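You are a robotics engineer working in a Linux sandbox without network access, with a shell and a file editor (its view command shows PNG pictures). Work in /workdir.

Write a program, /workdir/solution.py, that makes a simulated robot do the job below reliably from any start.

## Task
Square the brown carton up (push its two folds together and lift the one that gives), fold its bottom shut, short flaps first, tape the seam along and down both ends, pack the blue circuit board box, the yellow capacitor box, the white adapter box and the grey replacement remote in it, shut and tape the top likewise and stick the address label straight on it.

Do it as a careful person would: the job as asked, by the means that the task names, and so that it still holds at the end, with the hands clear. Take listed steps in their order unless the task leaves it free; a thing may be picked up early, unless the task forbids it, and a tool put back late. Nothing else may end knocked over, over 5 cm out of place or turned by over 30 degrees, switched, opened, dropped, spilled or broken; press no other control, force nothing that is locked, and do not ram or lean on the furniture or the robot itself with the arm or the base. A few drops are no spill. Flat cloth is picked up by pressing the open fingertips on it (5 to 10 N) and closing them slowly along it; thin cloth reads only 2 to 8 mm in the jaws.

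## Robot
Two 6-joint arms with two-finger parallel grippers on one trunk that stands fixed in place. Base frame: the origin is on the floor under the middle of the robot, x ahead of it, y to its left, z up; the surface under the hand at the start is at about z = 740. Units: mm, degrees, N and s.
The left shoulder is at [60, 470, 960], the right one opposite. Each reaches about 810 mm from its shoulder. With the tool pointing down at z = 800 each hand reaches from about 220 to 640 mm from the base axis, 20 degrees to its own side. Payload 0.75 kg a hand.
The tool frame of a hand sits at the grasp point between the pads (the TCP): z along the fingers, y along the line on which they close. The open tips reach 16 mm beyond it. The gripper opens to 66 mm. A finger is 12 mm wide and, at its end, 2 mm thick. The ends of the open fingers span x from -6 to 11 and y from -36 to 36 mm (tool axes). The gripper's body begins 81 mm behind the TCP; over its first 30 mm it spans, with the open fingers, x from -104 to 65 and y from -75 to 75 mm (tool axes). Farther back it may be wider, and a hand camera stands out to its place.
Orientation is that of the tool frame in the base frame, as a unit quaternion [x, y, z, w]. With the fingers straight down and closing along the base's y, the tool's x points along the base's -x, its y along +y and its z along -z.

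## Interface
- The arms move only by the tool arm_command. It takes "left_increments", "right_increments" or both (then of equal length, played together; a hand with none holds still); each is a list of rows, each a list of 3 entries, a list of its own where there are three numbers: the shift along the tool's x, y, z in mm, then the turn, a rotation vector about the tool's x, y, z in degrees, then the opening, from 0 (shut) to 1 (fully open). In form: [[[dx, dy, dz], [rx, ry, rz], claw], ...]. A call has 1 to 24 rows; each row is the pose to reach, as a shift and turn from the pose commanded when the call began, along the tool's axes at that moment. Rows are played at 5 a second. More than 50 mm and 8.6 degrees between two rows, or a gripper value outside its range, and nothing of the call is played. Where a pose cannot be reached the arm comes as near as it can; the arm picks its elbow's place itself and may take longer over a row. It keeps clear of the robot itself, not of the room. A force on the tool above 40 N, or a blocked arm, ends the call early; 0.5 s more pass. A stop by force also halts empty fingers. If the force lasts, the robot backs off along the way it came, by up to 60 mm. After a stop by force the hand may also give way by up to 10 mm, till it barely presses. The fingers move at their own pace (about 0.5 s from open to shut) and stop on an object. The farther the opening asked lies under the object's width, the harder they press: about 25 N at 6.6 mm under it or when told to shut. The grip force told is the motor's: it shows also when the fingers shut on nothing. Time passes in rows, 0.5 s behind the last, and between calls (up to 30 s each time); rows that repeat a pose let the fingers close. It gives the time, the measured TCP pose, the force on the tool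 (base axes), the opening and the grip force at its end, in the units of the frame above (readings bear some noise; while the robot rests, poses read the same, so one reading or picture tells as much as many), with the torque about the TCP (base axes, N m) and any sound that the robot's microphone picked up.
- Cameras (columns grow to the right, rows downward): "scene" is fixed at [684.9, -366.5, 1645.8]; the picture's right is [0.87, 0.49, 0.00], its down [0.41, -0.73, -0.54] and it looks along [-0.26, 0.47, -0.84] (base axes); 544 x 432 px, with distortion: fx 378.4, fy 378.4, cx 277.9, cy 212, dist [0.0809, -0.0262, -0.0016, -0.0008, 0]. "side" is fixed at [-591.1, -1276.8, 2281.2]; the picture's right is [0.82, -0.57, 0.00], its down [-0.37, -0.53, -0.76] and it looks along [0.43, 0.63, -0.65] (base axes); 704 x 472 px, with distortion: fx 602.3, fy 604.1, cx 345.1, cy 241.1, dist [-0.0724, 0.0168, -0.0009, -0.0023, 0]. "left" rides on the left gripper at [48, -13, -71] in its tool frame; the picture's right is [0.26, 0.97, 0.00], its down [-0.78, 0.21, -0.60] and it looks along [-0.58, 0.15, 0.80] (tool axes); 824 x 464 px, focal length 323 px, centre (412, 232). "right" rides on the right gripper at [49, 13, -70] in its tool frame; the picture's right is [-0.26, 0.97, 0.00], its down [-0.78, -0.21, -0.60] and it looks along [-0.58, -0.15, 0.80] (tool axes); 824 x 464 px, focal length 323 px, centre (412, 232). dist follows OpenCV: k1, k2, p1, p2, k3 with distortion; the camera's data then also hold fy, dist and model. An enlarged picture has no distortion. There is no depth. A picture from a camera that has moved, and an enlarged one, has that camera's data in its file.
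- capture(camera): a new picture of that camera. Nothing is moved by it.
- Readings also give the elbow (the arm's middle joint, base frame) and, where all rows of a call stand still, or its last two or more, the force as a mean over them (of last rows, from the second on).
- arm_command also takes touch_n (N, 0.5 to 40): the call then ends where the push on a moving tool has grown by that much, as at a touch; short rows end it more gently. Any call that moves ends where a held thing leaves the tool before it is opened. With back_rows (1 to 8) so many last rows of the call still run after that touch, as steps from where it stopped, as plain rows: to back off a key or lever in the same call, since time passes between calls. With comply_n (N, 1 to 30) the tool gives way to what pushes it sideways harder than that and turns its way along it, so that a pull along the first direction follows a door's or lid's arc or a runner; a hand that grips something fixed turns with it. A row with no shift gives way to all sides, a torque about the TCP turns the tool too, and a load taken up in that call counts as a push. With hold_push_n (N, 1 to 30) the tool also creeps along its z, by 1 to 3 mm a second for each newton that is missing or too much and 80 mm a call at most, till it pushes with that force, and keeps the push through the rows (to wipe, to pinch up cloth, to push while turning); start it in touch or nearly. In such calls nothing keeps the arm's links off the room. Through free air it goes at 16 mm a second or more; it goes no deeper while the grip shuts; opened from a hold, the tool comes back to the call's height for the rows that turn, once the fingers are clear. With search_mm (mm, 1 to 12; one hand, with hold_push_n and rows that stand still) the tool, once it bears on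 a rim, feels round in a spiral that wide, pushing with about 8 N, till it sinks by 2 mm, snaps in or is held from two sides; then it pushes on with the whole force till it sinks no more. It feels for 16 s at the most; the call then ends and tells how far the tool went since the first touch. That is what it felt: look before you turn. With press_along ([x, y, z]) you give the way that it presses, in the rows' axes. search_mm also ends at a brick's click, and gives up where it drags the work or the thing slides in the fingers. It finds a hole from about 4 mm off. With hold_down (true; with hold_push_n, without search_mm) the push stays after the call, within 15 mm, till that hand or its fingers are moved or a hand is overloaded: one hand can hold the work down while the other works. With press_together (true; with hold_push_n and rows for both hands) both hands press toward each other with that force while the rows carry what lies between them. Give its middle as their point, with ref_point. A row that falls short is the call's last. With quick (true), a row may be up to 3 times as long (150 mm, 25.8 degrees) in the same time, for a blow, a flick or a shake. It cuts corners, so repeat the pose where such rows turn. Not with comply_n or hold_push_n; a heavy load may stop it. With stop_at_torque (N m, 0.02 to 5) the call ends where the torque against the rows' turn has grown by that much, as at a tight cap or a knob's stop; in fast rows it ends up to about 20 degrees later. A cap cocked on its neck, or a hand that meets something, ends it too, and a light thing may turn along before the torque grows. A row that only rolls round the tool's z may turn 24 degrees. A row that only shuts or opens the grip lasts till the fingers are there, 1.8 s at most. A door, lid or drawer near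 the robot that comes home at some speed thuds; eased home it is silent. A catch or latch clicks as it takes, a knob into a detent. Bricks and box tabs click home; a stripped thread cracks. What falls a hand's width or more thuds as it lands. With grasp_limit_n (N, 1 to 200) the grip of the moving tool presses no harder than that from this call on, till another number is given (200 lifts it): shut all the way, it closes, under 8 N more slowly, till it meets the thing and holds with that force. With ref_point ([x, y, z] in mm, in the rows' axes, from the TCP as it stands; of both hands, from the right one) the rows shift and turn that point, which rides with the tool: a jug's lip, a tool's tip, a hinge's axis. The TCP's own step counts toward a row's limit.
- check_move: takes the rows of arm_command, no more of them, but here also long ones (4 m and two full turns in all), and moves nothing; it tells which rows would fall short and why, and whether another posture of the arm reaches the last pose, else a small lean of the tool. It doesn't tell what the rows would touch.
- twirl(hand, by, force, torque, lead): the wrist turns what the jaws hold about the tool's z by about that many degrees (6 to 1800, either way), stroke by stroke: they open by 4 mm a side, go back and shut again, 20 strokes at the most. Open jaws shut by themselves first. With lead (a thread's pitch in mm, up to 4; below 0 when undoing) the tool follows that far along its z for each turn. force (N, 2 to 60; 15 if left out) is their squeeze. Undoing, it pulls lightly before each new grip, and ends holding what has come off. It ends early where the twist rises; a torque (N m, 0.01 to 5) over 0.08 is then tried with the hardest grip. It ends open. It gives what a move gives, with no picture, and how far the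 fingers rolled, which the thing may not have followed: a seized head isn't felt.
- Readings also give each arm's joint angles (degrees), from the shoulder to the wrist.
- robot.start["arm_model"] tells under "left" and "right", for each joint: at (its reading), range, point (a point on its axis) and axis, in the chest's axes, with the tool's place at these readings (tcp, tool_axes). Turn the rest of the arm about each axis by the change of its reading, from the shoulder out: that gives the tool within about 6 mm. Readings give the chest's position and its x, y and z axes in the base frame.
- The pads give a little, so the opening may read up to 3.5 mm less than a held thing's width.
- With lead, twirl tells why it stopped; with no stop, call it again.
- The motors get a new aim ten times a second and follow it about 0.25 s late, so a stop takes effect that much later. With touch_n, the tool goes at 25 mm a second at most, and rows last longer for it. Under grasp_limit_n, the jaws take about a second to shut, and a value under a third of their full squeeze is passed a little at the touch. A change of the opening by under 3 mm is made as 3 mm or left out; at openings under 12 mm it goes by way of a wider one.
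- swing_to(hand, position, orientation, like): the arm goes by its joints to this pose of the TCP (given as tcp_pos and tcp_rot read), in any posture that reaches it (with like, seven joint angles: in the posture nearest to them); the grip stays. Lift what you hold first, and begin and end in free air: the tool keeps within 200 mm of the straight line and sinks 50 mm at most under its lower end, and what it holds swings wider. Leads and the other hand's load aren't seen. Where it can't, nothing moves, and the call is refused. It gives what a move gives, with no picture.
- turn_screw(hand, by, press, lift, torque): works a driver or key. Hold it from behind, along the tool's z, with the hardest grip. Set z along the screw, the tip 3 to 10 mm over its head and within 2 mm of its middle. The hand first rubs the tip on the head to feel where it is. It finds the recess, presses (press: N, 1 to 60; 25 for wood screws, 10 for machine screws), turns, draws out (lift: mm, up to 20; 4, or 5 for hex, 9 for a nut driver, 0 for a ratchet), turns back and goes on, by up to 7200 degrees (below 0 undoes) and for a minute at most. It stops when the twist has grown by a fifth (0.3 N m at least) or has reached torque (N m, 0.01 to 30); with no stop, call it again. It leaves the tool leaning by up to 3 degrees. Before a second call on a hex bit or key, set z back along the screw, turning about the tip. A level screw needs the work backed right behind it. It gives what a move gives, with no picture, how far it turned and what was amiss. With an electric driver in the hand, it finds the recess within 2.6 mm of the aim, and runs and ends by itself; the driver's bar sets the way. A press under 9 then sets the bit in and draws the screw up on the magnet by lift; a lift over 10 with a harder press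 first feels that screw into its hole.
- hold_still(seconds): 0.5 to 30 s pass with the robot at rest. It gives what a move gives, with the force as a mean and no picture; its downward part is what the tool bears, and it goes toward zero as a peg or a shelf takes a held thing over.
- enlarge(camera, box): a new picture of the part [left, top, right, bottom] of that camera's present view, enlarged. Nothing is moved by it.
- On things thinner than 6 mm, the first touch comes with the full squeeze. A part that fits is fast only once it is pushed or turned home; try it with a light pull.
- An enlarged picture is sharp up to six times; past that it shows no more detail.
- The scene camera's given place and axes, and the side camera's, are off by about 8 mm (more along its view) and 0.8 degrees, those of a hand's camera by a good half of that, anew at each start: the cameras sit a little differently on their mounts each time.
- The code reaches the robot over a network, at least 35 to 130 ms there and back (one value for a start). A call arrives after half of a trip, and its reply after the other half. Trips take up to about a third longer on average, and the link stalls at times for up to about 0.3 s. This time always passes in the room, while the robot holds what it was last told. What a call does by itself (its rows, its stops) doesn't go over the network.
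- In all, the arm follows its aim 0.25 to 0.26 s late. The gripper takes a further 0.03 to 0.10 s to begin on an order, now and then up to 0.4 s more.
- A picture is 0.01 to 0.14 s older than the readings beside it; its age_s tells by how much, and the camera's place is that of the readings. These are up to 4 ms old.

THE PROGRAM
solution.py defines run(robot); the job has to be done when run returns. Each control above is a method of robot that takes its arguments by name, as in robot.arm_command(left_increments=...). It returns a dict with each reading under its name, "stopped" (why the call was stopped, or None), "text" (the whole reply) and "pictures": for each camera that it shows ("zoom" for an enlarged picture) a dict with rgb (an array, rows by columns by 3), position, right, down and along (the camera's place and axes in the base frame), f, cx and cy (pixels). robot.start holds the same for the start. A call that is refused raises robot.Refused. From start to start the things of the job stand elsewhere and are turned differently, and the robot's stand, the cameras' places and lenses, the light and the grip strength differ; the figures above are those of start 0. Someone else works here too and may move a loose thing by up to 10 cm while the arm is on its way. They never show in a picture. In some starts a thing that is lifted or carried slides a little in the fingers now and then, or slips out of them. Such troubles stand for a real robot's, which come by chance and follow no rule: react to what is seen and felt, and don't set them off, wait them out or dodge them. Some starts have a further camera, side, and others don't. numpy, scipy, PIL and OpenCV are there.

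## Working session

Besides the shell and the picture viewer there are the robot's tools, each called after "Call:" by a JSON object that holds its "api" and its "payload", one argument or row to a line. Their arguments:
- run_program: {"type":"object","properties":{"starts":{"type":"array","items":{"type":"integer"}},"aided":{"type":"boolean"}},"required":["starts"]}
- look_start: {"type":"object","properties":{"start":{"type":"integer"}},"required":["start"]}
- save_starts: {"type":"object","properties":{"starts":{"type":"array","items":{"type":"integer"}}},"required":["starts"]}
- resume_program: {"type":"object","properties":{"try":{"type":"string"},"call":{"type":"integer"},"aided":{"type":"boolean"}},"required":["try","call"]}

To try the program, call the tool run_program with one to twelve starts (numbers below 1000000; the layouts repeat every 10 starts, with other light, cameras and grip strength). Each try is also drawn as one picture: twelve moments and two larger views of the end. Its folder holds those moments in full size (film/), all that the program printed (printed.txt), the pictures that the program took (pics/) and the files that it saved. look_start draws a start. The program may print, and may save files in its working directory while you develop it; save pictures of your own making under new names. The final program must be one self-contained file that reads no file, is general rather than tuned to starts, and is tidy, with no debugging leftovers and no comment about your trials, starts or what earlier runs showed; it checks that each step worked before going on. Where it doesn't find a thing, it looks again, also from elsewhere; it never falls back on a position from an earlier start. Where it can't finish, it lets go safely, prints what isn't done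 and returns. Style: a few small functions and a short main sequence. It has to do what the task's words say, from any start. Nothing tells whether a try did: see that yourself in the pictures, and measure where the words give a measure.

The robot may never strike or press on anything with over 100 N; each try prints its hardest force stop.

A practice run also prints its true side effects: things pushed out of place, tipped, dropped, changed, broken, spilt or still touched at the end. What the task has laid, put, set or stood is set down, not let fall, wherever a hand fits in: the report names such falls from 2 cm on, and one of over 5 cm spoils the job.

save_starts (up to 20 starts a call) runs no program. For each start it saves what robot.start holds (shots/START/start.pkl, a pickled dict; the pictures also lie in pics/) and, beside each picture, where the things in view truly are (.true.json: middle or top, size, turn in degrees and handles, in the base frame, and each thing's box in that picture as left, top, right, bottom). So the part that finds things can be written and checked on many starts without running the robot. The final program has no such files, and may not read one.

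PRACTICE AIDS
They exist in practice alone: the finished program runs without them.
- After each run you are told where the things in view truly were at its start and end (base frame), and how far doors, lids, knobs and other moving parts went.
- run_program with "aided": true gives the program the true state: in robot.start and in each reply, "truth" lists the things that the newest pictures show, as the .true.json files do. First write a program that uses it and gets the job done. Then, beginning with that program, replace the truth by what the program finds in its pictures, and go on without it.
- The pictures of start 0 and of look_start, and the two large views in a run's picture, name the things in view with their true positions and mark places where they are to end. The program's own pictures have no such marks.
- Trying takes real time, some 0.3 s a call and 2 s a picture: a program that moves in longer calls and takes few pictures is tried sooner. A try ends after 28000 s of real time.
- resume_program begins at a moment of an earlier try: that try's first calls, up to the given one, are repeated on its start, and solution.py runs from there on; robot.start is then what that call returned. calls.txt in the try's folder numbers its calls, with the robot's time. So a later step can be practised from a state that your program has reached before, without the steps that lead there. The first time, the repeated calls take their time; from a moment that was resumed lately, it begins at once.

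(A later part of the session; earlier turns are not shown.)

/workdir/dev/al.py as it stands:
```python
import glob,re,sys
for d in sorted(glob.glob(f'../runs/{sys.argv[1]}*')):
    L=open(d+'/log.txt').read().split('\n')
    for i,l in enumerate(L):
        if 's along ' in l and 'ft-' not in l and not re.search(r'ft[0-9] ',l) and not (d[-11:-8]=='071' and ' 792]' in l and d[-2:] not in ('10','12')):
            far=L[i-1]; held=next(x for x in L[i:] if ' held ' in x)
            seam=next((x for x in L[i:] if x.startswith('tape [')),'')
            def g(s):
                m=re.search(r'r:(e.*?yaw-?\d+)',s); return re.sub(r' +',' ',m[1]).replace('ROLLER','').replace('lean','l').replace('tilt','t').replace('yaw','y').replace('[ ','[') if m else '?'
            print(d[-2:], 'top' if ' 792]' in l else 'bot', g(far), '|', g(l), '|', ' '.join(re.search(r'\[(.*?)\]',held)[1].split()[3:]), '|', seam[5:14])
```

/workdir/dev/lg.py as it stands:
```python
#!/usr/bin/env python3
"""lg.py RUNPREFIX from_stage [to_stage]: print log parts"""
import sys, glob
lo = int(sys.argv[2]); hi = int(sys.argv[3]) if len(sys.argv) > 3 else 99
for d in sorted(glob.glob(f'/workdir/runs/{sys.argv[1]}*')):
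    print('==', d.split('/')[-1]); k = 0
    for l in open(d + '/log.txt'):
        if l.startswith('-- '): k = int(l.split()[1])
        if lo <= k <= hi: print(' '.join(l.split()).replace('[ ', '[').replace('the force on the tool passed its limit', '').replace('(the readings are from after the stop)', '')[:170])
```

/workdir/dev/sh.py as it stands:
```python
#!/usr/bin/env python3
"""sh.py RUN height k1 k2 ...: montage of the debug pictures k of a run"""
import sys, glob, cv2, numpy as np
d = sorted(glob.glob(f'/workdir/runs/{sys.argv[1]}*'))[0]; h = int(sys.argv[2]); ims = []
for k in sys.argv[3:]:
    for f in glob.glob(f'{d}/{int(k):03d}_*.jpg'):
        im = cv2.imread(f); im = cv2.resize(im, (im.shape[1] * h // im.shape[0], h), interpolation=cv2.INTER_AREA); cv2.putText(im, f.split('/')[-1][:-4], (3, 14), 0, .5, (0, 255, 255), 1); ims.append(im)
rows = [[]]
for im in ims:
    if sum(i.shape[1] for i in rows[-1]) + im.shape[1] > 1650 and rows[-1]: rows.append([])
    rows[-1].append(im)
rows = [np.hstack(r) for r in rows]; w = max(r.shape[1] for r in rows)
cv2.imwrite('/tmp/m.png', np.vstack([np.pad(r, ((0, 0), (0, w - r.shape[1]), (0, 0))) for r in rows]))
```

```bash
cd /workdir/dev; grep -H "RAISE\|STOP" ../runs/073_*/log.txt | cut -c12-200 | sed 's/the force on the tool passed its limit//; s/log.txt//' ; ./lg.py 073_start31 16 | head -30; ./lg.py 073_start31 9 9
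```

```text
_start21/:RAISE the flaps do not stay folded ['_run_module_as_main', '_run_code', 'shut_and_tape', 'fold_flaps', 'tries']
_start21/:RAISE the tape is not seen all along the seam and down both ends ['_run_module_as_main', '_run_code', 'shut_and_tape']
_start21/:STOP 2570.5 stopped in row 2 (left hand): the arm was blocked (forearm on something outside); the commanded pose is now the measured one
_start21/:RAISE stopped in row 2 (left hand): the arm was blocked (forearm on something outside) ['stick_label', 'take_label', 'travel', 'go', 'move']
_start21/:STOP 2577.8 stopped in row 4 (left hand): the arm was blocked (forearm on something outside); the commanded pose is now the measured one
_start21/:RAISE stopped in row 4 (left hand): the arm was blocked (forearm on something outside) ['withdraw', 'rest', 'travel', 'go', 'move']
_start21/:STOP 2585.0 stopped in row 4 (left hand): the arm was blocked (forearm on something outside); the commanded pose is now the measured one
_start21/:RAISE stopped in row 4 (left hand): the arm was blocked (forearm on something outside) ['withdraw', 'rest', 'travel', 'go', 'move']
_start21/:STOP 2592.1 stopped in row 4 (left hand): the arm was blocked (forearm on something outside); the commanded pose is now the measured one
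_start21/:RAISE stopped in row 4 (left hand): the arm was blocked (forearm on something outside) ['withdraw', 'rest', 'travel', 'go', 'move']
_start21/:STOP 2622.7 stopped in row 21 (left hand): the arm was blocked (forearm on something outside); the commanded pose is now the measured one
_start21/:RAISE stopped in row 21 (left hand): the arm was blocked (forearm on something outside) ['stick_label', 'take_label', 'travel', 'go', 'move']
_start21/:STOP 2629.9 stopped in row 4 (left hand): the arm was blocked (forearm on something outside); the commanded pose is now the measured one
_start21/:RAISE stopped in row 4 (left hand): the arm was blocked (forearm on something outside) ['withdraw', 'rest', 'travel', 'go', 'move']
_start21/:STOP 2637.1 stopped in row 4 (left hand): the arm was blocked (forearm on something outside); the commanded pose is now the measured one
_start21/:RAISE stopped in row 4 (left hand): the arm was blocked (forearm on something outside) ['withdraw', 'rest', 'travel', 'go', 'move']
_start21/:STOP 2644.3 stopped in row 3 (left hand): the arm was blocked (forearm on something outside); the commanded pose is now the measured one
_start21/:RAISE stopped in row 3 (left hand): the arm was blocked (forearm on something outside) ['withdraw', 'rest', 'travel', 'go', 'move']
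_start21/:STOP 2675.6 stopped in row 21 (left hand): the arm was blocked (forearm on something outside); the commanded pose is now the measured one
_start21/:RAISE stopped in row 21 (left hand): the arm was blocked (forearm on something outside) ['stick_label', 'take_label', 'travel', 'go', 'move']
_start21/:STOP 2682.8 stopped in row 4 (left hand): the arm was blocked; the commanded pose is now the measured one
_start21/:RAISE stopped in row 4 (left hand): the arm was blocked ['withdraw', 'rest', 'travel', 'go', 'move']
_start21/:STOP 2689.9 stopped in row 3 (left hand): the arm was blocked; the commanded pose is now the measured one
_start21/:RAISE stopped in row 3 (left hand): the arm was blocked ['withdraw', 'rest', 'travel', 'go', 'move']
_start21/:STOP 2697.1 stopped in row 3 (left hand): the arm was blocked (forearm on something outside); the commanded pose is now the measured one
_start21/:RAISE stopped in row 3 (left hand): the arm was blocked (forearm on something outside) ['withdraw', 'rest', 'travel', 'go', 'move']
_start21/:STOP 2727.3 stopped in row 23 (left hand): the arm was blocked; the commanded pose is now the measured one
_start21/:RAISE stopped in row 23 (left hand): the arm was blocked ['stick_label', 'take_label', 'travel', 'go', 'move']
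_start21/:STOP 2734.4 stopped in row 4 (left hand): the arm was blocked; the commanded pose is now the measured one
_start21/:RAISE stopped in row 4 (left hand): the arm was blocked ['withdraw', 'rest', 'travel', 'go', 'move']
_start21/:STOP 2741.9 stopped in row 4 (left hand): the arm was blocked (forearm on something outside); the commanded pose is now the measured one
_start21/:RAISE stopped in row 4 (left hand): the arm was blocked (forearm on something outside) ['withdraw', 'rest', 'travel', 'go', 'move']
_start21/:STOP 2749.0 stopped in row 3 (left hand): the arm was blocked; the commanded pose is now the measured one
_start21/:RAISE stopped in row 3 (left hand): the arm was blocked ['withdraw', 'rest', 'travel', 'go', 'move']
_start21/:RAISE given up ['_run_module_as_main', '_run_code']
_start23/:RAISE the tape is not seen all along the seam and down both ends ['_run_module_as_main', '_run_code', 'shut_and_tape']
_start26/:RAISE the flaps do not stay folded ['_run_module_as_main', '_run_code', 'shut_and_tape', 'fold_flaps', 'tries']
_start26/:STOP 2786.0 stopped in row 22 (left hand): the arm was blocked; the commanded pose is now the measured one
_start26/:RAISE stopped in row 22 (left hand): the arm was blocked ['stick_label', 'take_label', 'travel', 'go', 'move']
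_start26/:STOP 2793.6 stopped in row 3 (left hand): the arm was blocked (forearm on something outside); the commanded pose is now the measured one
_start26/:RAISE stopped in row 3 (left hand): the arm was blocked (forearm on something outside) ['withdraw', 'rest', 'travel', 'go', 'move']
_start26/:STOP 2800.9 stopped in row 3 (left hand): the arm was blocked (forearm on something outside); the commanded pose is now the measured one
_start26/:RAISE stopped in row 3 (left hand): the arm was blocked (forearm on something outside) ['withdraw', 'rest', 'travel', 'go', 'move']
_start26/:STOP 2808.1 stopped in row 3 (left hand): the arm was blocked; the commanded pose is now the measured one
_start26/:RAISE stopped in row 3 (left hand): the arm was blocked ['withdraw', 'rest', 'travel', 'go', 'move']
_start26/:STOP 2837.8 stopped in row 19 (left hand): the arm was blocked (forearm on something outside); the commanded pose is now the measured one
_start26/:RAISE stopped in row 19 (left hand): the arm was blocked (forearm on something outside) ['stick_label', 'take_label', 'travel', 'go', 'move']
_start26/:STOP 2845.2 stopped in row 4 (left hand): the arm was blocked (forearm on something outside); the commanded pose is now the measured one
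_start26/:RAISE stopped in row 4 (left hand): the arm was blocked (forearm on something outside) ['withdraw', 'rest', 'travel', 'go', 'move']
_start26/:STOP 2852.5 stopped in row 4 (left hand): the arm was blocked; the commanded pose is now the measured one
_start26/:RAISE stopped in row 4 (left hand): the arm was blocked ['withdraw', 'rest', 'travel', 'go', 'move']
_start26/:STOP 2859.8 stopped in row 3 (left hand): the arm was blocked (forearm on something outside); the commanded pose is now the measured one
_start26/:RAISE stopped in row 3 (left hand): the arm was blocked (forearm on something outside) ['withdraw', 'rest', 'travel', 'go', 'move']
_start26/:STOP 2890.4 stopped in row 20 (left hand): the arm was blocked (forearm on something outside); the commanded pose is now the measured one
_start26/:RAISE stopped in row 20 (left hand): the arm was blocked (forearm on something outside) ['stick_label', 'take_label', 'travel', 'go', 'move']
_start26/:STOP 2897.8 stopped in row 4 (left hand): the arm was blocked (forearm on something outside); the commanded pose is now the measured one
_start26/:RAISE stopped in row 4 (left hand): the arm was blocked (forearm on something outside) ['withdraw', 'rest', 'travel', 'go', 'move']
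_start26/:STOP 2905.1 stopped in row 3 (left hand): the arm was blocked (forearm on something outside); the commanded pose is now the measured one
_start26/:RAISE stopped in row 3 (left hand): the arm was blocked (forearm on something outside) ['withdraw', 'rest', 'travel', 'go', 'move']
_start26/:STOP 2912.4 stopped in row 3 (left hand): the arm was blocked (forearm on something outside); the commanded pose is now the measured one
_start26/:RAISE stopped in row 3 (left hand): the arm was blocked (forearm on something outside) ['withdraw', 'rest', 'travel', 'go', 'move']
_start26/:STOP 2943.0 stopped in row 20 (left hand): the arm was blocked (forearm on something outside); the commanded pose is now the measured one
_start26/:RAISE stopped in row 20 (left hand): the arm was blocked (forearm on something outside) ['stick_label', 'take_label', 'travel', 'go', 'move']
_start26/:STOP 2950.4 stopped in row 4 (left hand): the arm was blocked (forearm on something outside); the commanded pose is now the measured one
_start26/:RAISE stopped in row 4 (left hand): the arm was blocked (forearm on something outside) ['withdraw', 'rest', 'travel', 'go', 'move']
_start26/:STOP 2957.7 stopped in row 3 (left hand): the arm was blocked; the commanded pose is now the measured one
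_start26/:RAISE stopped in row 3 (left hand): the arm was blocked ['withdraw', 'rest', 'travel', 'go', 'move']
_start26/:STOP 2965.0 stopped in row 3 (left hand): the arm was blocked; the commanded pose is now the measured one
_start26/:RAISE stopped in row 3 (left hand): the arm was blocked ['withdraw', 'rest', 'travel', 'go', 'move']
_start26/:RAISE given up ['_run_module_as_main', '_run_code']
_start28/:STOP 648.3 stopped in row 13 (right hand):  at 40 N (the readings are from after the stop); the command
_start28/:STOP 650.9 stopped in row 9 (right hand):  at 40 N (the readings are from after the stop); the commande
_start28/:STOP 654.3 stopped in row 6 (left hand): the arm was blocked (hand on something outside); the commanded pose is now the measured one
_start28/:RAISE stopped in row 6 (left hand): the arm was blocked (hand on something outside) ['shut_and_tape', 'fold_flaps', 'fold_sides', 'both', 'move']
_start30/:RAISE the flaps do not stay folded ['_run_module_as_main', '_run_code', 'shut_and_tape', 'fold_flaps', 'tries']
_start31/:RAISE the flaps do not stay folded ['_run_module_as_main', '_run_code', 'shut_and_tape', 'fold_flaps', 'tries']
_start31/:STOP 1713.1 stopped in row 7 (left hand): the held thing left the tool; the commanded pose is now the measured one
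_start31/:RAISE stopped in row 7 (left hand): the held thing left the tool ['_run_code', 'pack', 'pick', 'go', 'move']
_start31/:RAISE the tape is not seen all along the seam and down both ends ['_run_module_as_main', '_run_code', 'shut_and_tape']
_start31/:STOP 2605.5 stopped in row 21 (left hand): the arm was blocked (forearm on something outside); the commanded pose is now the measured one
_start31/:RAISE stopped in row 21 (left hand): the arm was blocked (forearm on something outside) ['stick_label', 'take_label', 'travel', 'go', 'move']
_start31/:STOP 2613.2 stopped in row 4 (left hand): the arm was blocked; the commanded pose is now the measured one
_start31/:RAISE stopped in row 4 (left hand): the arm was blocked ['withdraw', 'rest', 'travel', 'go', 'move']
_start31/:STOP 2620.8 stopped in row 3 (left hand): the arm was blocked (forearm on something outside); the commanded pose is now the measured one
_start31/:RAISE stopped in row 3 (left hand): the arm was blocked (forearm on something outside) ['withdraw', 'rest', 'travel', 'go', 'move']
_start31/:STOP 2628.2 stopped in row 3 (left hand): the arm was blocked (forearm on something outside); the commanded pose is now the measured one
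_start31/:RAISE stopped in row 3 (left hand): the arm was blocked (forearm on something outside) ['withdraw', 'rest', 'travel', 'go', 'move']
_start31/:STOP 2659.1 stopped in row 21 (left hand): the arm was blocked (forearm on something outside); the commanded pose is now the measured one
_start31/:RAISE stopped in row 21 (left hand): the arm was blocked (forearm on something outside) ['stick_label', 'take_label', 'travel', 'go', 'move']
_start31/:STOP 2666.7 stopped in row 4 (left hand): the arm was blocked (forearm on something outside); the commanded pose is now the measured one
_start31/:RAISE stopped in row 4 (left hand): the arm was blocked (forearm on something outside) ['withdraw', 'rest', 'travel', 'go', 'move']
_start31/:STOP 2674.4 stopped in row 4 (left hand): the arm was blocked; the commanded pose is now the measured one
_start31/:RAISE stopped in row 4 (left hand): the arm was blocked ['withdraw', 'rest', 'travel', 'go', 'move']
_start31/:STOP 2682.0 stopped in row 3 (left hand): the arm was blocked (forearm on something outside); the commanded pose is now the measured one
_start31/:RAISE stopped in row 3 (left hand): the arm was blocked (forearm on something outside) ['withdraw', 'rest', 'travel', 'go', 'move']
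_start31/:STOP 2712.8 stopped in row 21 (left hand): the arm was blocked (forearm on something outside); the commanded pose is now the measured one
_start31/:RAISE stopped in row 21 (left hand): the arm was blocked (forearm on something outside) ['stick_label', 'take_label', 'travel', 'go', 'move']
_start31/:STOP 2720.5 stopped in row 4 (left hand): the arm was blocked (forearm on something outside); the commanded pose is now the measured one
_start31/:RAISE stopped in row 4 (left hand): the arm was blocked (forearm on something outside) ['withdraw', 'rest', 'travel', 'go', 'move']
_start31/:STOP 2728.2 stopped in row 4 (left hand): the arm was blocked; the commanded pose is now the measured one
_start31/:RAISE stopped in row 4 (left hand): the arm was blocked ['withdraw', 'rest', 'travel', 'go', 'move']
_start31/:STOP 2735.7 stopped in row 3 (left hand): the arm was blocked (forearm on something outside); the commanded pose is now the measured one
_start31/:RAISE stopped in row 3 (left hand): the arm was blocked (forearm on something outside) ['withdraw', 'rest', 'travel', 'go', 'move']
_start31/:STOP 2766.4 stopped in row 22 (left hand): the arm was blocked (forearm on something outside); the commanded pose is now the measured one
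_start31/:RAISE stopped in row 22 (left hand): the arm was blocked (forearm on something outside) ['stick_label', 'take_label', 'travel', 'go', 'move']
_start31/:STOP 2774.1 stopped in row 4 (left hand): the arm was blocked (forearm on something outside); the commanded pose is now the measured one
_start31/:RAISE stopped in row 4 (left hand): the arm was blocked (forearm on something outside) ['withdraw', 'rest', 'travel', 'go', 'move']
_start31/:STOP 2781.7 stopped in row 4 (left hand): the arm was blocked (forearm on something outside); the commanded pose is now the measured one
_start31/:RAISE stopped in row 4 (left hand): the arm was blocked (forearm on something outside) ['withdraw', 'rest', 'travel', 'go', 'move']
_start31/:STOP 2789.3 stopped in row 3 (left hand): the arm was blocked; the commanded pose is now the measured one
_start31/:RAISE stopped in row 3 (left hand): the arm was blocked ['withdraw', 'rest', 'travel', 'go', 'move']
_start31/:RAISE given up ['_run_module_as_main', '_run_code']
_start32/:RAISE the tape is not seen all along the seam and down both ends ['_run_module_as_main', '_run_code', 'shut_and_tape']
_start32/:RAISE the tape is not seen all along the seam and down both ends ['_run_module_as_main', '_run_code', 'shut_and_tape']
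_start34/:RAISE the right hand cannot reach [ 288. -160.  879.] ['close_in', 'both', 'move', 'plan', 'order']
_start34/:RAISE the right hand cannot reach [ 293. -154.  879.] ['close_in', 'both', 'move', 'plan', 'order']
_start34/:RAISE the right hand cannot reach [ 288. -160.  879.] ['close_in', 'both', 'move', 'plan', 'order']
_start34/:RAISE the right hand cannot reach [ 275. -175.  879.] ['close_in', 'both', 'move', 'plan', 'order']
_start34/:RAISE given up ['_run_module_as_main', '_run_code']
_start35/:STOP 650.1 stopped in row 14 (right hand):  at 40 N (the readings are from after the stop); the command
_start35/:STOP 652.5 stopped in row 8 (right hand):  at 40 N (the readings are from after the stop); the commande
_start35/:STOP 656.0 stopped in row 7 (left hand): the arm was blocked (hand on something outside); the commanded pose is now the measured one
_start35/:RAISE stopped in row 7 (left hand): the arm was blocked (hand on something outside) ['shut_and_tape', 'fold_flaps', 'fold_sides', 'both', 'move']
_start37/:STOP 273.3 stopped in row 15 (right hand):  at 40 N (the readings are from after the stop); the command
_start37/:RAISE the flaps do not stay folded ['_run_module_as_main', '_run_code', 'shut_and_tape', 'fold_flaps', 'tries']
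_start37/:RAISE the white box is nowhere to be had ['_run_module_as_main', '_run_code', 'pack', 'pick', 'sightings']
_start37/:RAISE the left hand cannot reach [501.  97. 906.] ['travel', 'go', 'move', 'plan', 'order']
_start37/:RAISE the left hand cannot reach [501.  94. 906.] ['travel', 'go', 'move', 'plan', 'order']
_start37/:RAISE the left hand cannot reach [501.  95. 906.] ['travel', 'go', 'move', 'plan', 'order']
_start37/:RAISE the left hand cannot reach [501.  94. 906.] ['travel', 'go', 'move', 'plan', 'order']
_start37/:RAISE given up ['_run_module_as_main', '_run_code']
== 073_start31
-- 16 stick_label
181 2578s box [452.4 122.1 -0.7 91.8 95.6 89. 91.6 88.5] q0.93 3 | c[452 48 792]y-180t90 bt90 w88 ft90 lt90 bb90 rt90
182 2587s label_r200 [692.8 491. 818.9 326.6] q0.93 1 | addres[688 493 815]y-123.0t0
183 2593s label_r60 [690.9 490.5 821.3 326.8] q0.90 1 | addres[688 493 815]y-123.0t0 label [710 479 777]y-123.0t0
TXT 2605.5 the left forearm leant on something, up to 31 N
STOP 2605.5 stopped in row 21 (left hand): the arm was blocked (forearm on something outside); the commanded pose is now the measured one
RAISE stopped in row 21 (left hand): the arm was blocked (forearm on something outside) ['stick_label', 'take_label', 'travel', 'go', 'move']
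stick_label: stopped in row 21 (left hand): the arm was blocked (forearm on something outside)
WITHDRAW 2605.5
184 2606s mishap l:e[0 0 0]F[-3 -2 0]w66 c[452 48 792]y-180t90 blue c[448 126 756]y-90.0t0 yellow[516 127 762]y-90.0t0 white [375 125 764]y-90.0t0 grey r[456 115 789]y-17
TXT 2611.9 the left forearm leant on something, up to 24 N
TXT 2613.2 the left forearm leant on something, up to 27 N
STOP 2613.2 stopped in row 4 (left hand): the arm was blocked; the commanded pose is now the measured one
RAISE stopped in row 4 (left hand): the arm was blocked ['withdraw', 'rest', 'travel', 'go', 'move']
WITHDRAW FAILED Trouble('stopped in row 4 (left hand): the arm was blocked')
WITHDRAW 2613.2
185 2613s mishap l:e[0 0 0]F[3 1 1]w33 c[452 48 792]y-180t90 blue c[448 126 756]y-90.0t0 yellow[516 127 762]y-90.0t0 white [375 125 764]y-90.0t0 grey r[456 115 789]y-179.
TXT 2619.6 the left forearm leant on something, up to 20 N
TXT 2620.8 the left forearm leant on something, up to 33 N
STOP 2620.8 stopped in row 3 (left hand): the arm was blocked (forearm on something outside); the commanded pose is now the measured one
RAISE stopped in row 3 (left hand): the arm was blocked (forearm on something outside) ['withdraw', 'rest', 'travel', 'go', 'move']
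WITHDRAW FAILED Trouble('stopped in row 3 (left hand): the arm was blocked (forearm on something outside)')
WITHDRAW 2620.8
186 2621s mishap l:e[0 0 0]F[1 0 1]w66 c[452 48 792]y-180t90 blue c[448 126 756]y-90.0t0 yellow[516 127 762]y-90.0t0 white [375 125 764]y-90.0t0 grey r[456 115 789]y-179.
TXT 2627.1 the left forearm leant on something, up to 20 N
TXT 2628.2 the left forearm leant on something, up to 32 N
STOP 2628.2 stopped in row 3 (left hand): the arm was blocked (forearm on something outside); the commanded pose is now the measured one
RAISE stopped in row 3 (left hand): the arm was blocked (forearm on something outside) ['withdraw', 'rest', 'travel', 'go', 'move']
WITHDRAW FAILED Trouble('stopped in row 3 (left hand): the arm was blocked (forearm on something outside)')
== 073_start31
-- 9 see_feeder
84 1545s label_r200 [692.4 491. 818.9 326.5] q0.93 1 | addres[688 493 815]y-123.0t0
85 1551s label_r60 [691. 490.7 821.1 326.7] q0.90 1 | addres[688 493 815]y-123.0t0 label [710 479 777]y-123.0t0
```

```bash
cd /workdir/dev; ./lg.py 073_start30 6 6 | grep -v " held \| gun \|^tape\| tape " | cut -c1-165 | head -50; ./lg.py 073_start34 6 6 | head -14; python3 al.py 073 | cut -c1-150
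```

```text
== 073_start30
-- 6 shut_and_tape
26 484s box [389.9 -66.2 -24.6 89.5 2.1 7. -1. 1.8] q0.95 3 | c[360 -135 866]y-25t90 w89
27 510s ends l:e[-2 0 -2]F[9 -12 3]w0 r:e[2 -2 -1]F[-11 -5 3]w0 c[364 -139 866]y-20t90 lb143 rb153 w92
28 617s box [389.5 -69.7 -20.1 88.2 85.6 87.1 -2.1 2.4] q0.96 3 | c[364 -139 866]y-20t90 lb96 rb97 w87
29 638s brace l:e[1 0 2]F[2 0 4]w0 r:e[-2 3 0]F[-6 -4 0]w0 c[364 -137 866]y-20t90 rb94 w87 lb88
30 643s l90 l:e[-2 1 -1]F[2 -2 17]w0 r:e[0 4 0]F[-1 -2 2]w0 c[365 -136 866]y-20t90 bb90 lb91 w88 rb93
31 649s both l:e[1 4 -5]F[1 3 17]w0 r:e[-3 -8 -3]F[-7 -20 20]w0 c[379 -104 876]y-20t95 bb90 lb91 rb93 w88 bt17
32 692s box [402.1 -43.4 -18. 87.9 82.3 85. 54.3 4. ] q0.95 3 | c[381 -113 866]y-18t90 bb51 lb87 rb93 w88 bt6
33 726s box [403.1 -64.9 -25.3 88.2 83.8 84.4 54.8 3.5] q0.95 3 | c[372 -130 866]y-25t90 bb51 w87 lb87 rb93 bt6
34 748s brace l:e[1 0 0]F[9 -7 0]w0 r:e[-1 2 2]F[-6 -4 1]w0 c[372 -130 866]y-25t90 bb51 rb93 w87 lb87 bt6
35 751s l90 l:e[1 1 -1]F[2 0 13]w0 r:e[0 2 1]F[-2 -3 2]w0 c[372 -130 866]y-25t90 bb90 w87 lb90 rb93 bt6
36 757s both l:e[3 4 -7]F[3 1 10]w0 r:e[-5 -5 -12]F[-4 -5 7]w0 c[389 -90 866]y-27t91 bb90 lb91 rb93 w88 bt12
37 800s box [421.9 -25.5 -27.6 88.6 84.3 84.5 56.4 4.2] q0.96 3 | c[388 -89 866]y-27t90 bb53 lb89 rb93 w87 bt7
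38 835s box [399.5 -62.9 -25. 88.3 85.9 85.6 55.1 3.2] q0.95 3 | c[369 -130 866]y-25t90 bb53 w88 lb87 rb93 bt6
39 856s brace l:e[1 -1 0]F[8 -7 0]w0 r:e[-2 2 1]F[-6 -5 1]w0 c[369 -130 867]y-25t90 bb53 rb93 lb87 w88 bt6
40 859s l90 l:e[0 1 -1]F[2 -2 10]w0 r:e[-1 3 1]F[-4 -4 1]w0 c[370 -129 866]y-25t90 bb90 w87 lb90 rb93 bt6
41 865s both l:e[1 3 -9]F[2 0 7]w0 r:e[-4 -3 -12]F[-2 -5 6]w0 c[389 -87 866]y-26t90 bb90 lb90 rb93 w87 bt11
42 909s box [418.5 -22.8 -26.5 88.6 85. 86.8 55.7 4.2] q0.96 3 | c[386 -87 866]y-26t90 bb53 lb88 rb93 w87 bt8
43 944s box [400.7 -63.5 -24.9 87.9 86.9 83.7 55.2 3.9] q0.95 3 | c[370 -130 866]y-25t90 bb53 w88 rb92 lb87 bt7
44 966s brace l:e[-1 1 -1]F[7 -7 -1]w0 r:e[-3 0 -2]F[-6 -5 1]w0 c[370 -130 866]y-25t90 bb53 rb92 w88 lb87 bt7
45 969s l90 l:e[-2 1 -2]F[1 -1 12]w0 r:e[-1 2 -2]F[-6 -3 2]w0 c[370 -130 866]y-25t90 bb90 lb90 w87 rb92 bt6
46 975s both l:e[0 5 -9]F[1 1 8]w0 r:e[-4 -4 -11]F[-2 -5 9]w0 c[391 -89 866]y-25t90 bb90 lb90 rb92 w88 ft-4 bt11
47 1018s box [419.9 -22.2 -26.3 88.3 89.2 83.1 53. 3.6] q0.96 3 | c[388 -88 866]y-26t90 bb53 lb87 rb92 w87 bt8
48 1055s box [401.2 -63.8 -24.8 88.3 87.2 84.8 56.1 3. ] q0.95 3 | c[371 -131 866]y-25t90 bb53 w88 rb92 lb87 bt6
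49 1077s brace l:e[0 -3 -3]F[8 -7 1]w0 r:e[-1 1 1]F[-6 -4 1]w0 c[371 -131 866]y-25t90 bb53 rb92 w88 lb87 bt6
50 1080s l90 l:e[0 -1 -1]F[3 -3 13]w0 r:e[0 1 2]F[-4 -3 2]w0 c[371 -130 866]y-25t90 bb90 lb90 w87 rb92 bt7
51 1086s both l:e[2 3 -9]F[2 0 9]w0 r:e[-3 -5 -12]F[0 -3 6]w0 c[392 -90 866]y-24t91 fb6 bb90 lb90 rb92 w87 ft-3 bt12
RAISE the flaps do not stay folded ['_run_module_as_main', '_run_code', 'shut_and_tape', 'fold_flaps', 'tries']
shut_and_tape: the flaps do not stay folded
WITHDRAW 1118.8
52 1119s mishap l:e[1 -2 -4]F[1 -1 -4]w0 r:e[0 -1 0]F[-1 1 -4]w0 c[390 -89 866]y-25t90 blue c[421 536 753]y1.0t0 yellow[404 434 755]y-85.0t0 white [517 406 757]y-98.
53 1133s box [421.2 -23.8 -25.3 88.6 86.2 84. 57. 7.4] q0.96 3 | c[390 -89 866]y-25t90 bb53 fb6 lb88 rb92 w87 bt8
54 1169s box [398.9 -63.8 -25.4 87.4 87.6 82.5 55.4 7.8] q0.95 3 | c[369 -130 866]y-25t90 bb53 w87 rb92 lb87 fb6 bt7
55 1191s brace l:e[0 -1 -2]F[8 -7 0]w0 r:e[-1 0 3]F[-6 -5 1]w0 c[369 -130 866]y-25t90 fb6 bb53 w87 rb92 lb87 bt7
56 1194s l90 l:e[-1 1 -2]F[2 -2 13]w0 r:e[-1 1 2]F[-6 -5 1]w0 c[368 -130 866]y-25t90 bb90 fb6 w87 lb90 rb92 bt6
57 1200s both l:e[0 3 -10]F[1 2 11]w0 r:e[-4 -4 -11]F[2 -3 4]w0 c[388 -88 866]y-25t90 fb11 bb90 lb90 w87 bt8
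58 1244s box [420.9 -20.6 -25.6 88.2 86.8 84.5 56.7 12.8] q0.96 3 | c[390 -86 866]y-25t90 fb11 bb53 lb89 w87 bt8
59 1278s box [399.8 -63.7 -24.6 87.3 86.5 81.7 55.4 11.9] q0.95 3 | c[370 -131 866]y-25t90 bb53 w88 rb92 lb88 fb11 bt7
60 1300s brace l:e[1 -1 -1]F[7 -7 -1]w0 r:e[-2 4 2]F[-5 -4 1]w0 c[370 -129 867]y-25t90 fb11 bb53 rb92 lb88 w88 bt7
61 1302s l90 l:e[0 1 -1]F[2 0 12]w0 r:e[-1 4 2]F[-3 -3 2]w0 c[371 -128 866]y-25t90 bb90 fb11 lb90 w87 rb92 bt8
62 1308s both l:e[0 2 -4]F[0 0 12]w0 r:e[-2 3 5]F[1 -2 16]w0 c[380 -108 866]y-25t91 fb69 bb90 lb90 w87 bt19
63 1352s box [403.4 -57.7 -25.5 88.5 80.3 85.1 55.3 55.2] q0.95 3 | c[373 -125 866]y-25t90 fb53 bb53 lb89 w88 bt7
64 1369s straddle l:e[0 4 -5]F[-1 0 20]w46 c[373 -126 866]y-25t90 lb90 w88 fb90 bb90 rb92 bt7
66 1387s lift l:e[0 4 -5]F[0 1 21]w46 ROLLER[-160 -207 -54] lean80 tilt83 yaw147 c[373 -125 866]y-25t90 lb90 w88 red ta[23 -180 886]y21.0t7 fb90 bb90 rb92 bt7
69 1405s near l:e[0 5 -6]F[0 1 20]w46 r:e[0 -1 -3]F[-10 -6 -9]w22 ROLLER[141 -5 -57] lean12 tilt-0 yaw2 c[373 -125 866]y-25t90 lb90 w88 fb90 bb90 rb92 bt7
70 1411s far l:e[0 5 -6]F[-2 1 20]w46 r:e[-1 3 5]F[12 5 0]w23 ROLLER[124 0 -1] lean22 tilt0 yaw2 c[373 -125 866]y-25t90 lb90 w88 fb90 bb90 rb92 bt7
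71 1417s along l:e[1 5 -6]F[0 0 20]w46 r:e[0 0 0]F[4 4 6]w22 ROLLER[39 -4 6] lean20 tilt-0 yaw1 c[373 -125 866]y-25t90 lb90 w88 fb90 bb90 rb92 bt7
74 1446s edge l:e[1 3 0]F[1 1 19]w0 r:e[0 -1 -2]F[-3 13 -3]w22 ROLLER[-130 2 -16] lean56 tilt1 yaw2 c[372 -126 866]y-25t90 bb90 w88 rb92 fb90 lb90 bt6
75 1448s touch l:e[1 3 0]F[1 1 17]w0 r:e[-3 1 -2]F[-3 13 -3]w22 ROLLER[-124 3 -19] lean55 tilt0 yaw1 c[372 -126 866]y-25t90 bb90 w88 rb92 fb90 lb90 bt6
== 073_start34
-- 6 shut_and_tape
26 482s box [356.2 -80.1 -41.2 89.5 9.3 -0.3 -1.4 0.4] q0.93 3 | c[303 -133 866]y-40t90 w88
RAISE the right hand cannot reach [288. -160. 879.] ['close_in', 'both', 'move', 'plan', 'order']
shut_and_tape: the right hand cannot reach [288. -160. 879.]
WITHDRAW 504.2
27 504s mishap l:e[40 43 53]F[7 -3 -2]w66 r:e[-17 -32 50]F[3 1 5]w66 c[303 -133 866]y-40t90 blue c[347 505 753]y112.0t0 yellow[499 377 755]y68.0t0 white [491 510 757]y-87
TXT 509.6 left hand out of reach, approached as far as the arm can: row 1 (row 1: joint 2 at its end (1 is at the shoulder); short by 11.0 m
28 530s box [355.8 -80.7 -41.4 89.4 9.8 -0.5 -1.8 7.1] q0.93 3 | c[303 -133 866]y-40t90 w88
RAISE the right hand cannot reach [293. -154. 879.] ['close_in', 'both', 'move', 'plan', 'order']
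shut_and_tape: the right hand cannot reach [293. -154. 879.]
WITHDRAW 555.3
29 555s mishap l:e[7 6 9]F[-14 10 2]w66 r:e[9 -14 -1]F[2 3 -8]w66 c[303 -133 866]y-40t90 blue c[347 505 753]y112.0t0 yellow[499 377 755]y68.0t0 white [491 510 757]y-87.0t
30 582s box [356.1 -79.3 -41.1 89.5 8.9 -0.2 -1.6 -1.2] q0.93 3 | c[303 -133 866]y-40t90 w88
21 bot e[3 -1 -3]F[18 5 1]w23 [128 5 -11] l21 t-2 y-2 | e[-1 -2 -3]F[7 5 7]w22 [48 -2 6] l22 t-0 y2 | 0.1 8.1 3.1 | [11.8 14.
21 bot e[4 -1 -3]F[18 6 0]w23 [128 4 -14] l21 t-1 y-2 | e[0 -1 3]F[8 5 8]w22 [47 5 6] l22 t-1 y1 | -0.6 6.7 3. | [11.9 14.
21 top e[0 1 0]F[15 4 0]w24 [119 0 -4] l22 t1 y3 | e[1 -1 1]F[7 5 7]w22 [32 -3 6] l20 t-0 y-0 | -0. 5.9 0.6 | [11.4 13.
23 bot e[0 1 -1]F[13 5 1]w23 [125 4 -6] l22 t-0 y-0 | e[1 -3 0]F[7 5 8]w22 [39 -1 6] l20 t-0 y-1 | -0.5 5.5 0.8 | [20.4 20.
23 top e[0 2 -4]F[16 6 -3]w24 [124 -3 -13] l22 t1 y0 | e[0 -1 -4]F[6 8 6]w26 [72 -29 9] l30 t11 y10 | -7.2 7.8 11.5 | [ 0.6  1.
23 top e[0 3 0]F[14 7 -2]w24 [123 -1 -5] l23 t1 y1 | e[1 -1 2]F[7 6 8]w22 [36 -2 6] l20 t-0 y-2 | -0.5 5.7 0.8 | [20.  20.
26 bot e[1 1 4]F[15 7 3]w23 [123 7 -1] l22 t-2 y0 | e[1 -1 0]F[7 8 8]w22 [42 -1 6] l21 t-1 y1 | -0.4 5.7 1.2 | [16.3 16.
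26 top e[-2 3 6]F[13 5 -1]w23 [117 3 0] l23 t0 y3 | e[1 -1 1]F[6 6 7]w22 [35 -4 6] l21 t-0 y1 | -0.3 5.1 0.8 | [16.1 16.
28 bot e[4 0 -5]F[16 5 -1]w23 [128 1 -11] l21 t-1 y-3 | e[2 -3 0]F[6 4 9]w22 [45 -4 6] l21 t-0 y-1 | 0.2 6.1 1.4 | [15.8 16.
28 top e[0 2 0]F[14 5 -2]w23 [121 0 -4] l23 t0 y1 | e[1 -3 1]F[6 4 7]w22 [36 -4 6] l21 t-0 y-0 | -0.3 5.1 0.9 | [15.4 15.
30 bot e[-1 3 5]F[12 5 0]w23 [124 0 -1] l22 t0 y2 | e[0 0 0]F[4 4 6]w22 [39 -4 6] l20 t-0 y1 | 1.1 5. 0.6 | [21.  21.
30 top e[-2 5 7]F[13 6 0]w23 [117 3 -1] l22 t0 y3 | e[1 -2 2]F[6 6 7]w22 [34 -4 6] l20 t0 y0 | 1.4 5.4 0.4 | [21.  21.
31 bot e[2 -1 -5]F[18 4 0]w23 [130 4 -12] l22 t-1 y0 | e[-1 -1 -1]F[7 7 9]w22 [45 -1 6] l22 t-0 y2 | -0.4 5.7 2.6 | [10.5 13.
31 top e[2 0 -6]F[18 5 -2]w23 [122 6 -15] l22 t-1 y2 | e[0 -1 -8]F[8 6 6]w26 [70 -37 10] l31 t14 y10 | -5. 2.1 12.4 | [-0.3  0.
31 top e[1 3 -1]F[16 5 -2]w23 [120 4 -8] l23 t-0 y3 | e[0 -1 3]F[8 6 10]w22 [32 -1 6] l20 t0 y2 | 0.8 5.4 0.8 | [ 8.7 12.
32 bot e[0 3 -1]F[15 5 0]w23 [126 9 -6] l22 t-1 y-3 | e[-1 -1 1]F[4 1 4]w22 [40 6 6] l20 t-1 y-3 | 1.1 4.9 0.3 | [-13.8  -
32 bot e[0 3 -1]F[14 5 0]w23 [123 8 -13] l22 t0 y0 | e[0 0 -5]F[5 6 6]w26 [71 -23 9] l30 t11 y9 | 0.2 -3.9 7.8 | [-0.5 -0.
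32 bot e[1 2 -4]F[14 5 -2]w24 [123 4 -13] l22 t1 y2 | e[1 -1 2]F[6 5 9]w22 [36 1 6] l20 t-0 y1 | 2.4 -2.3 0.5 | [19.6 20.
32 top e[-1 6 7]F[11 3 -1]w24 [121 4 -1] l22 t-0 y4 | e[1 1 3]F[6 5 6]w22 [38 2 6] l20 t-1 y3 | 1.8 -1.9 0.7 | [19.5 20.
35 bot e[-1 3 4]F[11 2 -2]w23 [124 7 -2] l22 t-1 y-2 | e[1 -2 0]F[7 6 11]w22 [42 3 6] l21 t-0 y-2 | -0.4 5.9 0.9 | [19.6 20.
35 top e[-1 5 5]F[13 7 0]w23 [117 0 -2] l22 t1 y-1 | e[1 -3 1]F[6 6 8]w22 [34 -6 6] l20 t1 y-1 | 0.4 6.9 1. | [19.7 20.
37 bot e[2 2 -5]F[16 6 0]w24 [129 -5 -11] l22 t1 y0 | e[0 -2 -1]F[7 6 9]w22 [45 -6 6] l22 t0 y-2 | -0.1 6.8 2.2 | [19.5 19.
```

```bash
cd /workdir/dev; ./lg.py 073_start35 6 6 | sed -n 5,14p | cut -c1-150;  ./lg.py 073_start32 6 6 | grep -v " gun " | sed -n '/straddle/,/RAISE/p' | head -24 | sed 's/ c\[.*//' | cut -c1-150; sed -n '/^def trace_move/,$p' dbg.py
```

```text
28 620s box [397. -59.7 -22.3 90.6 74.8 86.9 -1.2 -3. ] q0.96 3 | c[367 -133 866]y-21t90 lb86 rb93 w88
29 641s brace l:e[0 1 1]F[1 0 2]w0 r:e[-1 1 0]F[-6 -4 1]w0 c[367 -133 866]y-21t90 rb93 lb86 w88
30 645s l90 l:e[37 33 -2]F[11 19 18]w0 r:e[2 -4 -3]F[-4 -10 2]w0 c[370 -134 862]y-23t85 w88 rb93 lb86 ft16
STOP 650.1 stopped in row 14 (right hand):  at 40 N ; the command
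STOP 652.5 stopped in row 8 (right hand):  at 40 N ; the commande
31 654s both l:e[3 4 -1]F[1 5 -3]w0 r:e[7 0 48]F[-10 -15 27]w0 c[390 -119 924]y-19t124 bb22 w88 rb92 lb86 bt9 ft5
STOP 656.0 stopped in row 7 (left hand): the arm was blocked (hand on something outside); the commanded pose is now the measured one
RAISE stopped in row 7 (left hand): the arm was blocked (hand on something outside) ['shut_and_tape', 'fold_flaps', 'fold_sides', 'both', 'move']
shut_and_tape: stopped in row 7 (left hand): the arm was blocked (hand on something outside)
WITHDRAW 656.0
39 878s straddle l:e[0 6 -5]F[1 -3 24]w44
41 898s lift l:e[0 8 -7]F[-1 3 25]w46 ROLLER[-163 -183 -39] lean87 tilt88 yaw120
42 907s held [-193. 33. -3.3 -1.6 0.6 -0.6] q0.96 1 | red ta[323 -366 1048]y-115.0t50
43 912s held [-192.2 31.3 -4.4 -0.9 6. -1.5] q0.95 1 | red ta[542 -128 1064]y2.0t98
44 915s near l:e[0 8 -6]F[-1 3 24]w46 r:e[0 1 1]F[1 0 -2]w22 ROLLER[146 3 -55] lean13 tilt-0 yaw-2
45 920s far l:e[-1 8 -7]F[-1 3 24]w46 r:e[0 3 -1]F[15 5 0]w23 ROLLER[126 9 -6] lean22 tilt-1 yaw-3
46 927s along l:e[0 9 -7]F[-2 3 24]w46 r:e[-1 -1 1]F[4 1 4]w22 ROLLER[40 6 6] lean20 tilt-1 yaw-3
47 927s held [-197.6 30.6 -0.7 1.1 4.9 0.3] q0.97 1 | red ta[423 -79 1080]y-24.0t91
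48 952s held [-199.5 29.9 -2.8 2. 4.2 -1.4] q0.97 1 | red ta[188 33 1064]y-22.0t91
49 957s edge l:e[-2 3 0]F[-2 4 20]w0 r:e[0 1 -4]F[-2 9 -6]w22 ROLLER[-127 16 -17] lean56 tilt1 yaw2
50 959s touch l:e[-2 3 0]F[-3 2 19]w0 r:e[-5 3 -4]F[-5 13 -4]w22 ROLLER[-122 16 -19] lean56 tilt1 yaw2
51 960s press l:e[-2 3 1]F[0 2 19]w0 r:e[2 0 1]F[-5 3 -2]w23 ROLLER[-130 14 -18] lean55 tilt2 yaw2
52 962s down l:e[-2 3 1]F[-1 2 19]w0 r:e[0 0 1]F[-7 3 0]w23 ROLLER[-130 14 -45] lean55 tilt2 yaw2
53 970s cut l:e[-2 3 0]F[0 2 20]w0 r:e[1 -1 3]F[-2 10 0]w22 ROLLER[-142 13 -47] lean16 tilt-0 yaw1
54 985s held [-200.4 32.7 0.4 -2.7 9. -0.9] q0.98 1 | red ta[20 -180 961]y20.0t9
55 992s laid l:e[-3 -2 3]F[4 -4 -2]w0
57 1012s box [401.7 -72.7 -23.5 93. 88.7 81.5 57.8 28.1] q0.96 3 |
tape [-13.8 -4.5 -0.8 7.6]
58 1012s tape [0.] q0.00 1 |
tape [-0.8 -0.2 0.2 0.8]
59 1019s tape [0.] q0.00 1 |
tape [-0.3 -0.2 -0.2 0.2]
60 1024s tape [0.] q0.00 1 |
RAISE the tape is not seen all along the seam and down both ends ['_run_module_as_main', '_run_code', 'shut_and_tape']
def trace_move(self, ways, _move=Bot.move, **pace):
    if not TRACE or globals().get('DRY'): return _move(self, ways, **pace)
    legs = list(zip(*ways.values()))
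    for i in range(0, len(legs), TRACE[0]):
        _move(self, dict(zip(ways, zip(*legs[i:i + TRACE[0]]))), **pace); probe('t')
Bot.move = trace_move
def run(robot):
    global TAP, BOT
    TAP = Tap(robot); MARKS = []
    if RESUME and robot.start['time_s'] > 1:
        t = robot.start['time_s']; n, k0, state, truth = pickle.loads(RESUME[min(RESUME, key=lambda s: abs(s - t + 0.2) + 5 * np.abs(vec(pickle.loads(RESUME[s])[2]['reply']['right_joint angles']) - robot.start.get('right_joint angles', 0)).max() * ('right_joint angles' in robot.start))]); bot = Bot.__new__(Bot); TAP.n = n; TAP.truth = truth
        bot.__dict__.update(state); bot.robot = TAP
        bot.arm = {h: Arm(h) for h in SHOULDER}
        for h in SHOULDER: bot.arm[h].__dict__.update(state['arm'][h])
        bot.lens = {}
        for h, d in state['lens'].items(): bot.lens[h] = View.__new__(View); bot.lens[h].__dict__.update(d); bot.lens[h].rgb = bot.lens[h].picture['rgb'] = np.zeros(d['shape'], np.uint8)
    else: bot = Bot(TAP); k0 = 0
    BOT = bot
    def mark(k):
        st = {a: v for a, v in bot.__dict__.items() if a != 'robot'}; st['arm'] = {h: a.__dict__ for h, a in bot.arm.items()}; st['reply'] = {a: v for a, v in bot.reply.items() if a not in ('pictures', 'truth', 'arm_model')}
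        st['lens'] = {h: dict(f=v.f, place=v.place, axes=v.axes, shape=v.rgb.shape, picture={a: w for a, w in v.picture.items() if a != 'rgb'}) for h, v in bot.lens.items()}
        MARKS.append((k, TAP.n, pickle.dumps((TAP.n, k, st, TAP.truth)))); pickle.dump(MARKS, open('marks.pkl', 'wb'))
    try:
        for k, stage in enumerate(STAGES):
            if k >= k0:
                mark(k); print('--', k, stage[0].__name__)
                if not attempt(bot, *stage): raise Trouble('given up')
        mark(len(STAGES))
    except Trouble as e: print('TROUBLE at stage', k, TAP.t, e); say('TROUBLE at stage', k, TAP.t, e, [f.name for f in traceback.extract_tb(e.__traceback__)][1:-1])
    except Exception: say('stage', k, traceback.format_exc()[-700:])
```

```bash
cd /workdir/dev; ./lg.py 073_start28 6 6 | sed -n 5,8p | cut -c1-150; for s in 21 23 26 31 32 37; do ./lg.py 073_start$s 6 6 | grep -m1 -B2 " l90" | cut -c1-150; done; ./sh.py 073_start35 420 29 30 31
```

```text
28 617s box [402.5 -63.2 -19.4 89.4 78.1 84.2 -2.2 2.6] q0.97 3 | c[378 -135 866]y-18t90 lb97 rb98 w87
29 639s brace l:e[1 -1 1]F[1 0 3]w0 r:e[-3 1 -1]F[-5 -4 1]w0 c[378 -135 866]y-18t90 w87 rb96 lb95
30 643s l90 l:e[37 31 5]F[7 23 22]w0 r:e[1 -7 -6]F[-6 -15 1]w0 c[383 -139 860]y-19t81 fb6 w88 rb94 lb86 ft15
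STOP 648.3 stopped in row 13 (right hand):  at 40 N ; the command
28 609s box [389. -67.9 -21.4 90.9 75.5 76.8 -1.1 0.2] q0.98 3 | c[360 -136 866]y-21t90 lb87 rb94 w89
29 629s brace l:e[-1 1 -2]F[1 0 3]w0 r:e[-3 2 1]F[-7 -5 1]w0 c[360 -136 866]y-21t90 w89 lb87 rb94
30 634s l90 l:e[-4 2 -2]F[1 0 18]w0 r:e[-1 3 1]F[-3 -4 2]w0 c[360 -135 866]y-22t90 bb90 lb91 w88 rb93
28 631s box [397.4 -62.3 -21. 90.2 77.9 79.3 -1.9 1.5] q0.97 3 | c[363 -136 866]y-21t90 lb87 rb92 w88
29 652s brace l:e[1 0 3]F[1 0 4]w0 r:e[-2 1 0]F[-7 -4 1]w0 c[363 -134 866]y-21t90 rb92 w88 lb87
30 656s l90 l:e[32 26 7]F[7 21 21]w0 r:e[1 -1 -3]F[-4 -12 5]w0 c[365 -136 862]y-23t88 bb43 w87 rb92 lb87 ft19
29 662s box [403. -64.1 -25. 88.8 86.2 81.3 2.9 -3.4] q0.96 3 | c[365 -137 866]y-26t90 w87 lb87 rb93
30 684s brace l:e[0 0 -1]F[1 0 4]w0 r:e[-1 2 1]F[-6 -5 2]w0 c[365 -136 866]y-26t90 lb87 rb93 w87
31 688s l90 l:e[-1 2 -2]F[1 0 16]w0 r:e[-1 4 1]F[-5 -4 3]w0 c[365 -135 866]y-26t90 bb90 lb90 w89 rb93
29 664s box [403. -66.1 -20.6 89.4 80. 74.8 -1.9 0.1] q0.96 3 | c[371 -135 866]y-20t90 lb86 rb93 w88
30 686s brace l:e[0 -1 -1]F[2 -2 3]w0 r:e[0 1 1]F[-7 -5 1]w0 c[371 -134 866]y-20t90 w88 rb93 lb86
31 690s l90 l:e[-1 0 2]F[2 -1 18]w0 r:e[1 3 2]F[-4 -2 2]w0 c[371 -132 866]y-20t90 bb90 lb91 w88 rb92
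28 637s box [391.2 -66.7 -22.9 89.6 87.3 79.6 -1.6 -0.3] q0.96 3 | c[352 -133 866]y-22t90 lb95 rb96 w87
29 658s brace l:e[1 0 2]F[1 0 3]w0 r:e[-1 2 1]F[-5 -5 1]w0 c[352 -133 866]y-22t90 rb96 lb95 w87
30 662s l90 l:e[-1 -1 -1]F[0 0 16]w0 r:e[1 3 2]F[-4 -4 2]w0 c[353 -132 866]y-23t90 bb90 lb90 w88 rb91
28 618s box [403.8 -78.4 -20.1 89.7 84.6 84. -1.4 -2.1] q0.97 3 | c[373 -152 866]y-19t90 lb86 rb94 w88
29 640s brace l:e[2 -1 -1]F[1 -1 3]w0 r:e[-2 1 0]F[-6 -5 0]w0 c[373 -150 866]y-19t90 w88 rb94 lb86
30 644s l90 l:e[0 0 -2]F[1 0 17]w0 r:e[1 2 0]F[-4 -2 1]w0 c[375 -149 866]y-21t90 bb90 lb91 w88 rb94 ft4Exception ignored on flushing sys.stdout:
BrokenPipeError: [Errno 32] Broken pipe
```

View /tmp/m.png

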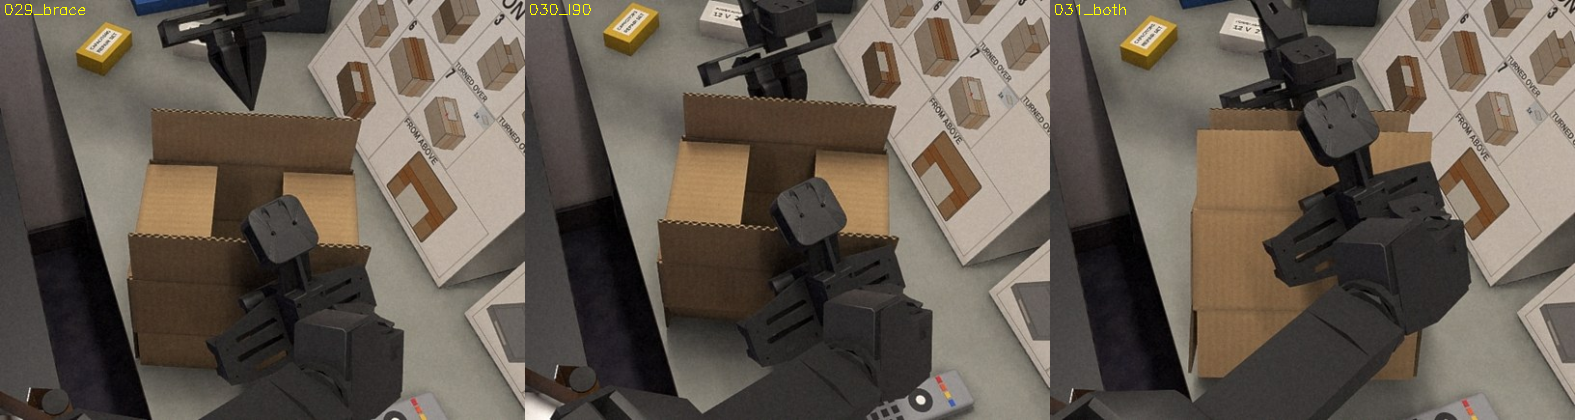

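```bash
cd /workdir/dev; grep -n "rip\|heard\|TXT" ../runs/073_start32/log.txt | head -8 | cut -c1-140; ./sh.py 073_start32 400 45 46 49 57
```

```text
90:TXT 1197.6 heard: snap, rip, rip
91:TXT 1213.2 heard: snap
128:TXT 1421.2 heard: snap
213:TXT 2368.5 heard: snap, rip
215:TXT 2374.3 heard: snap
```

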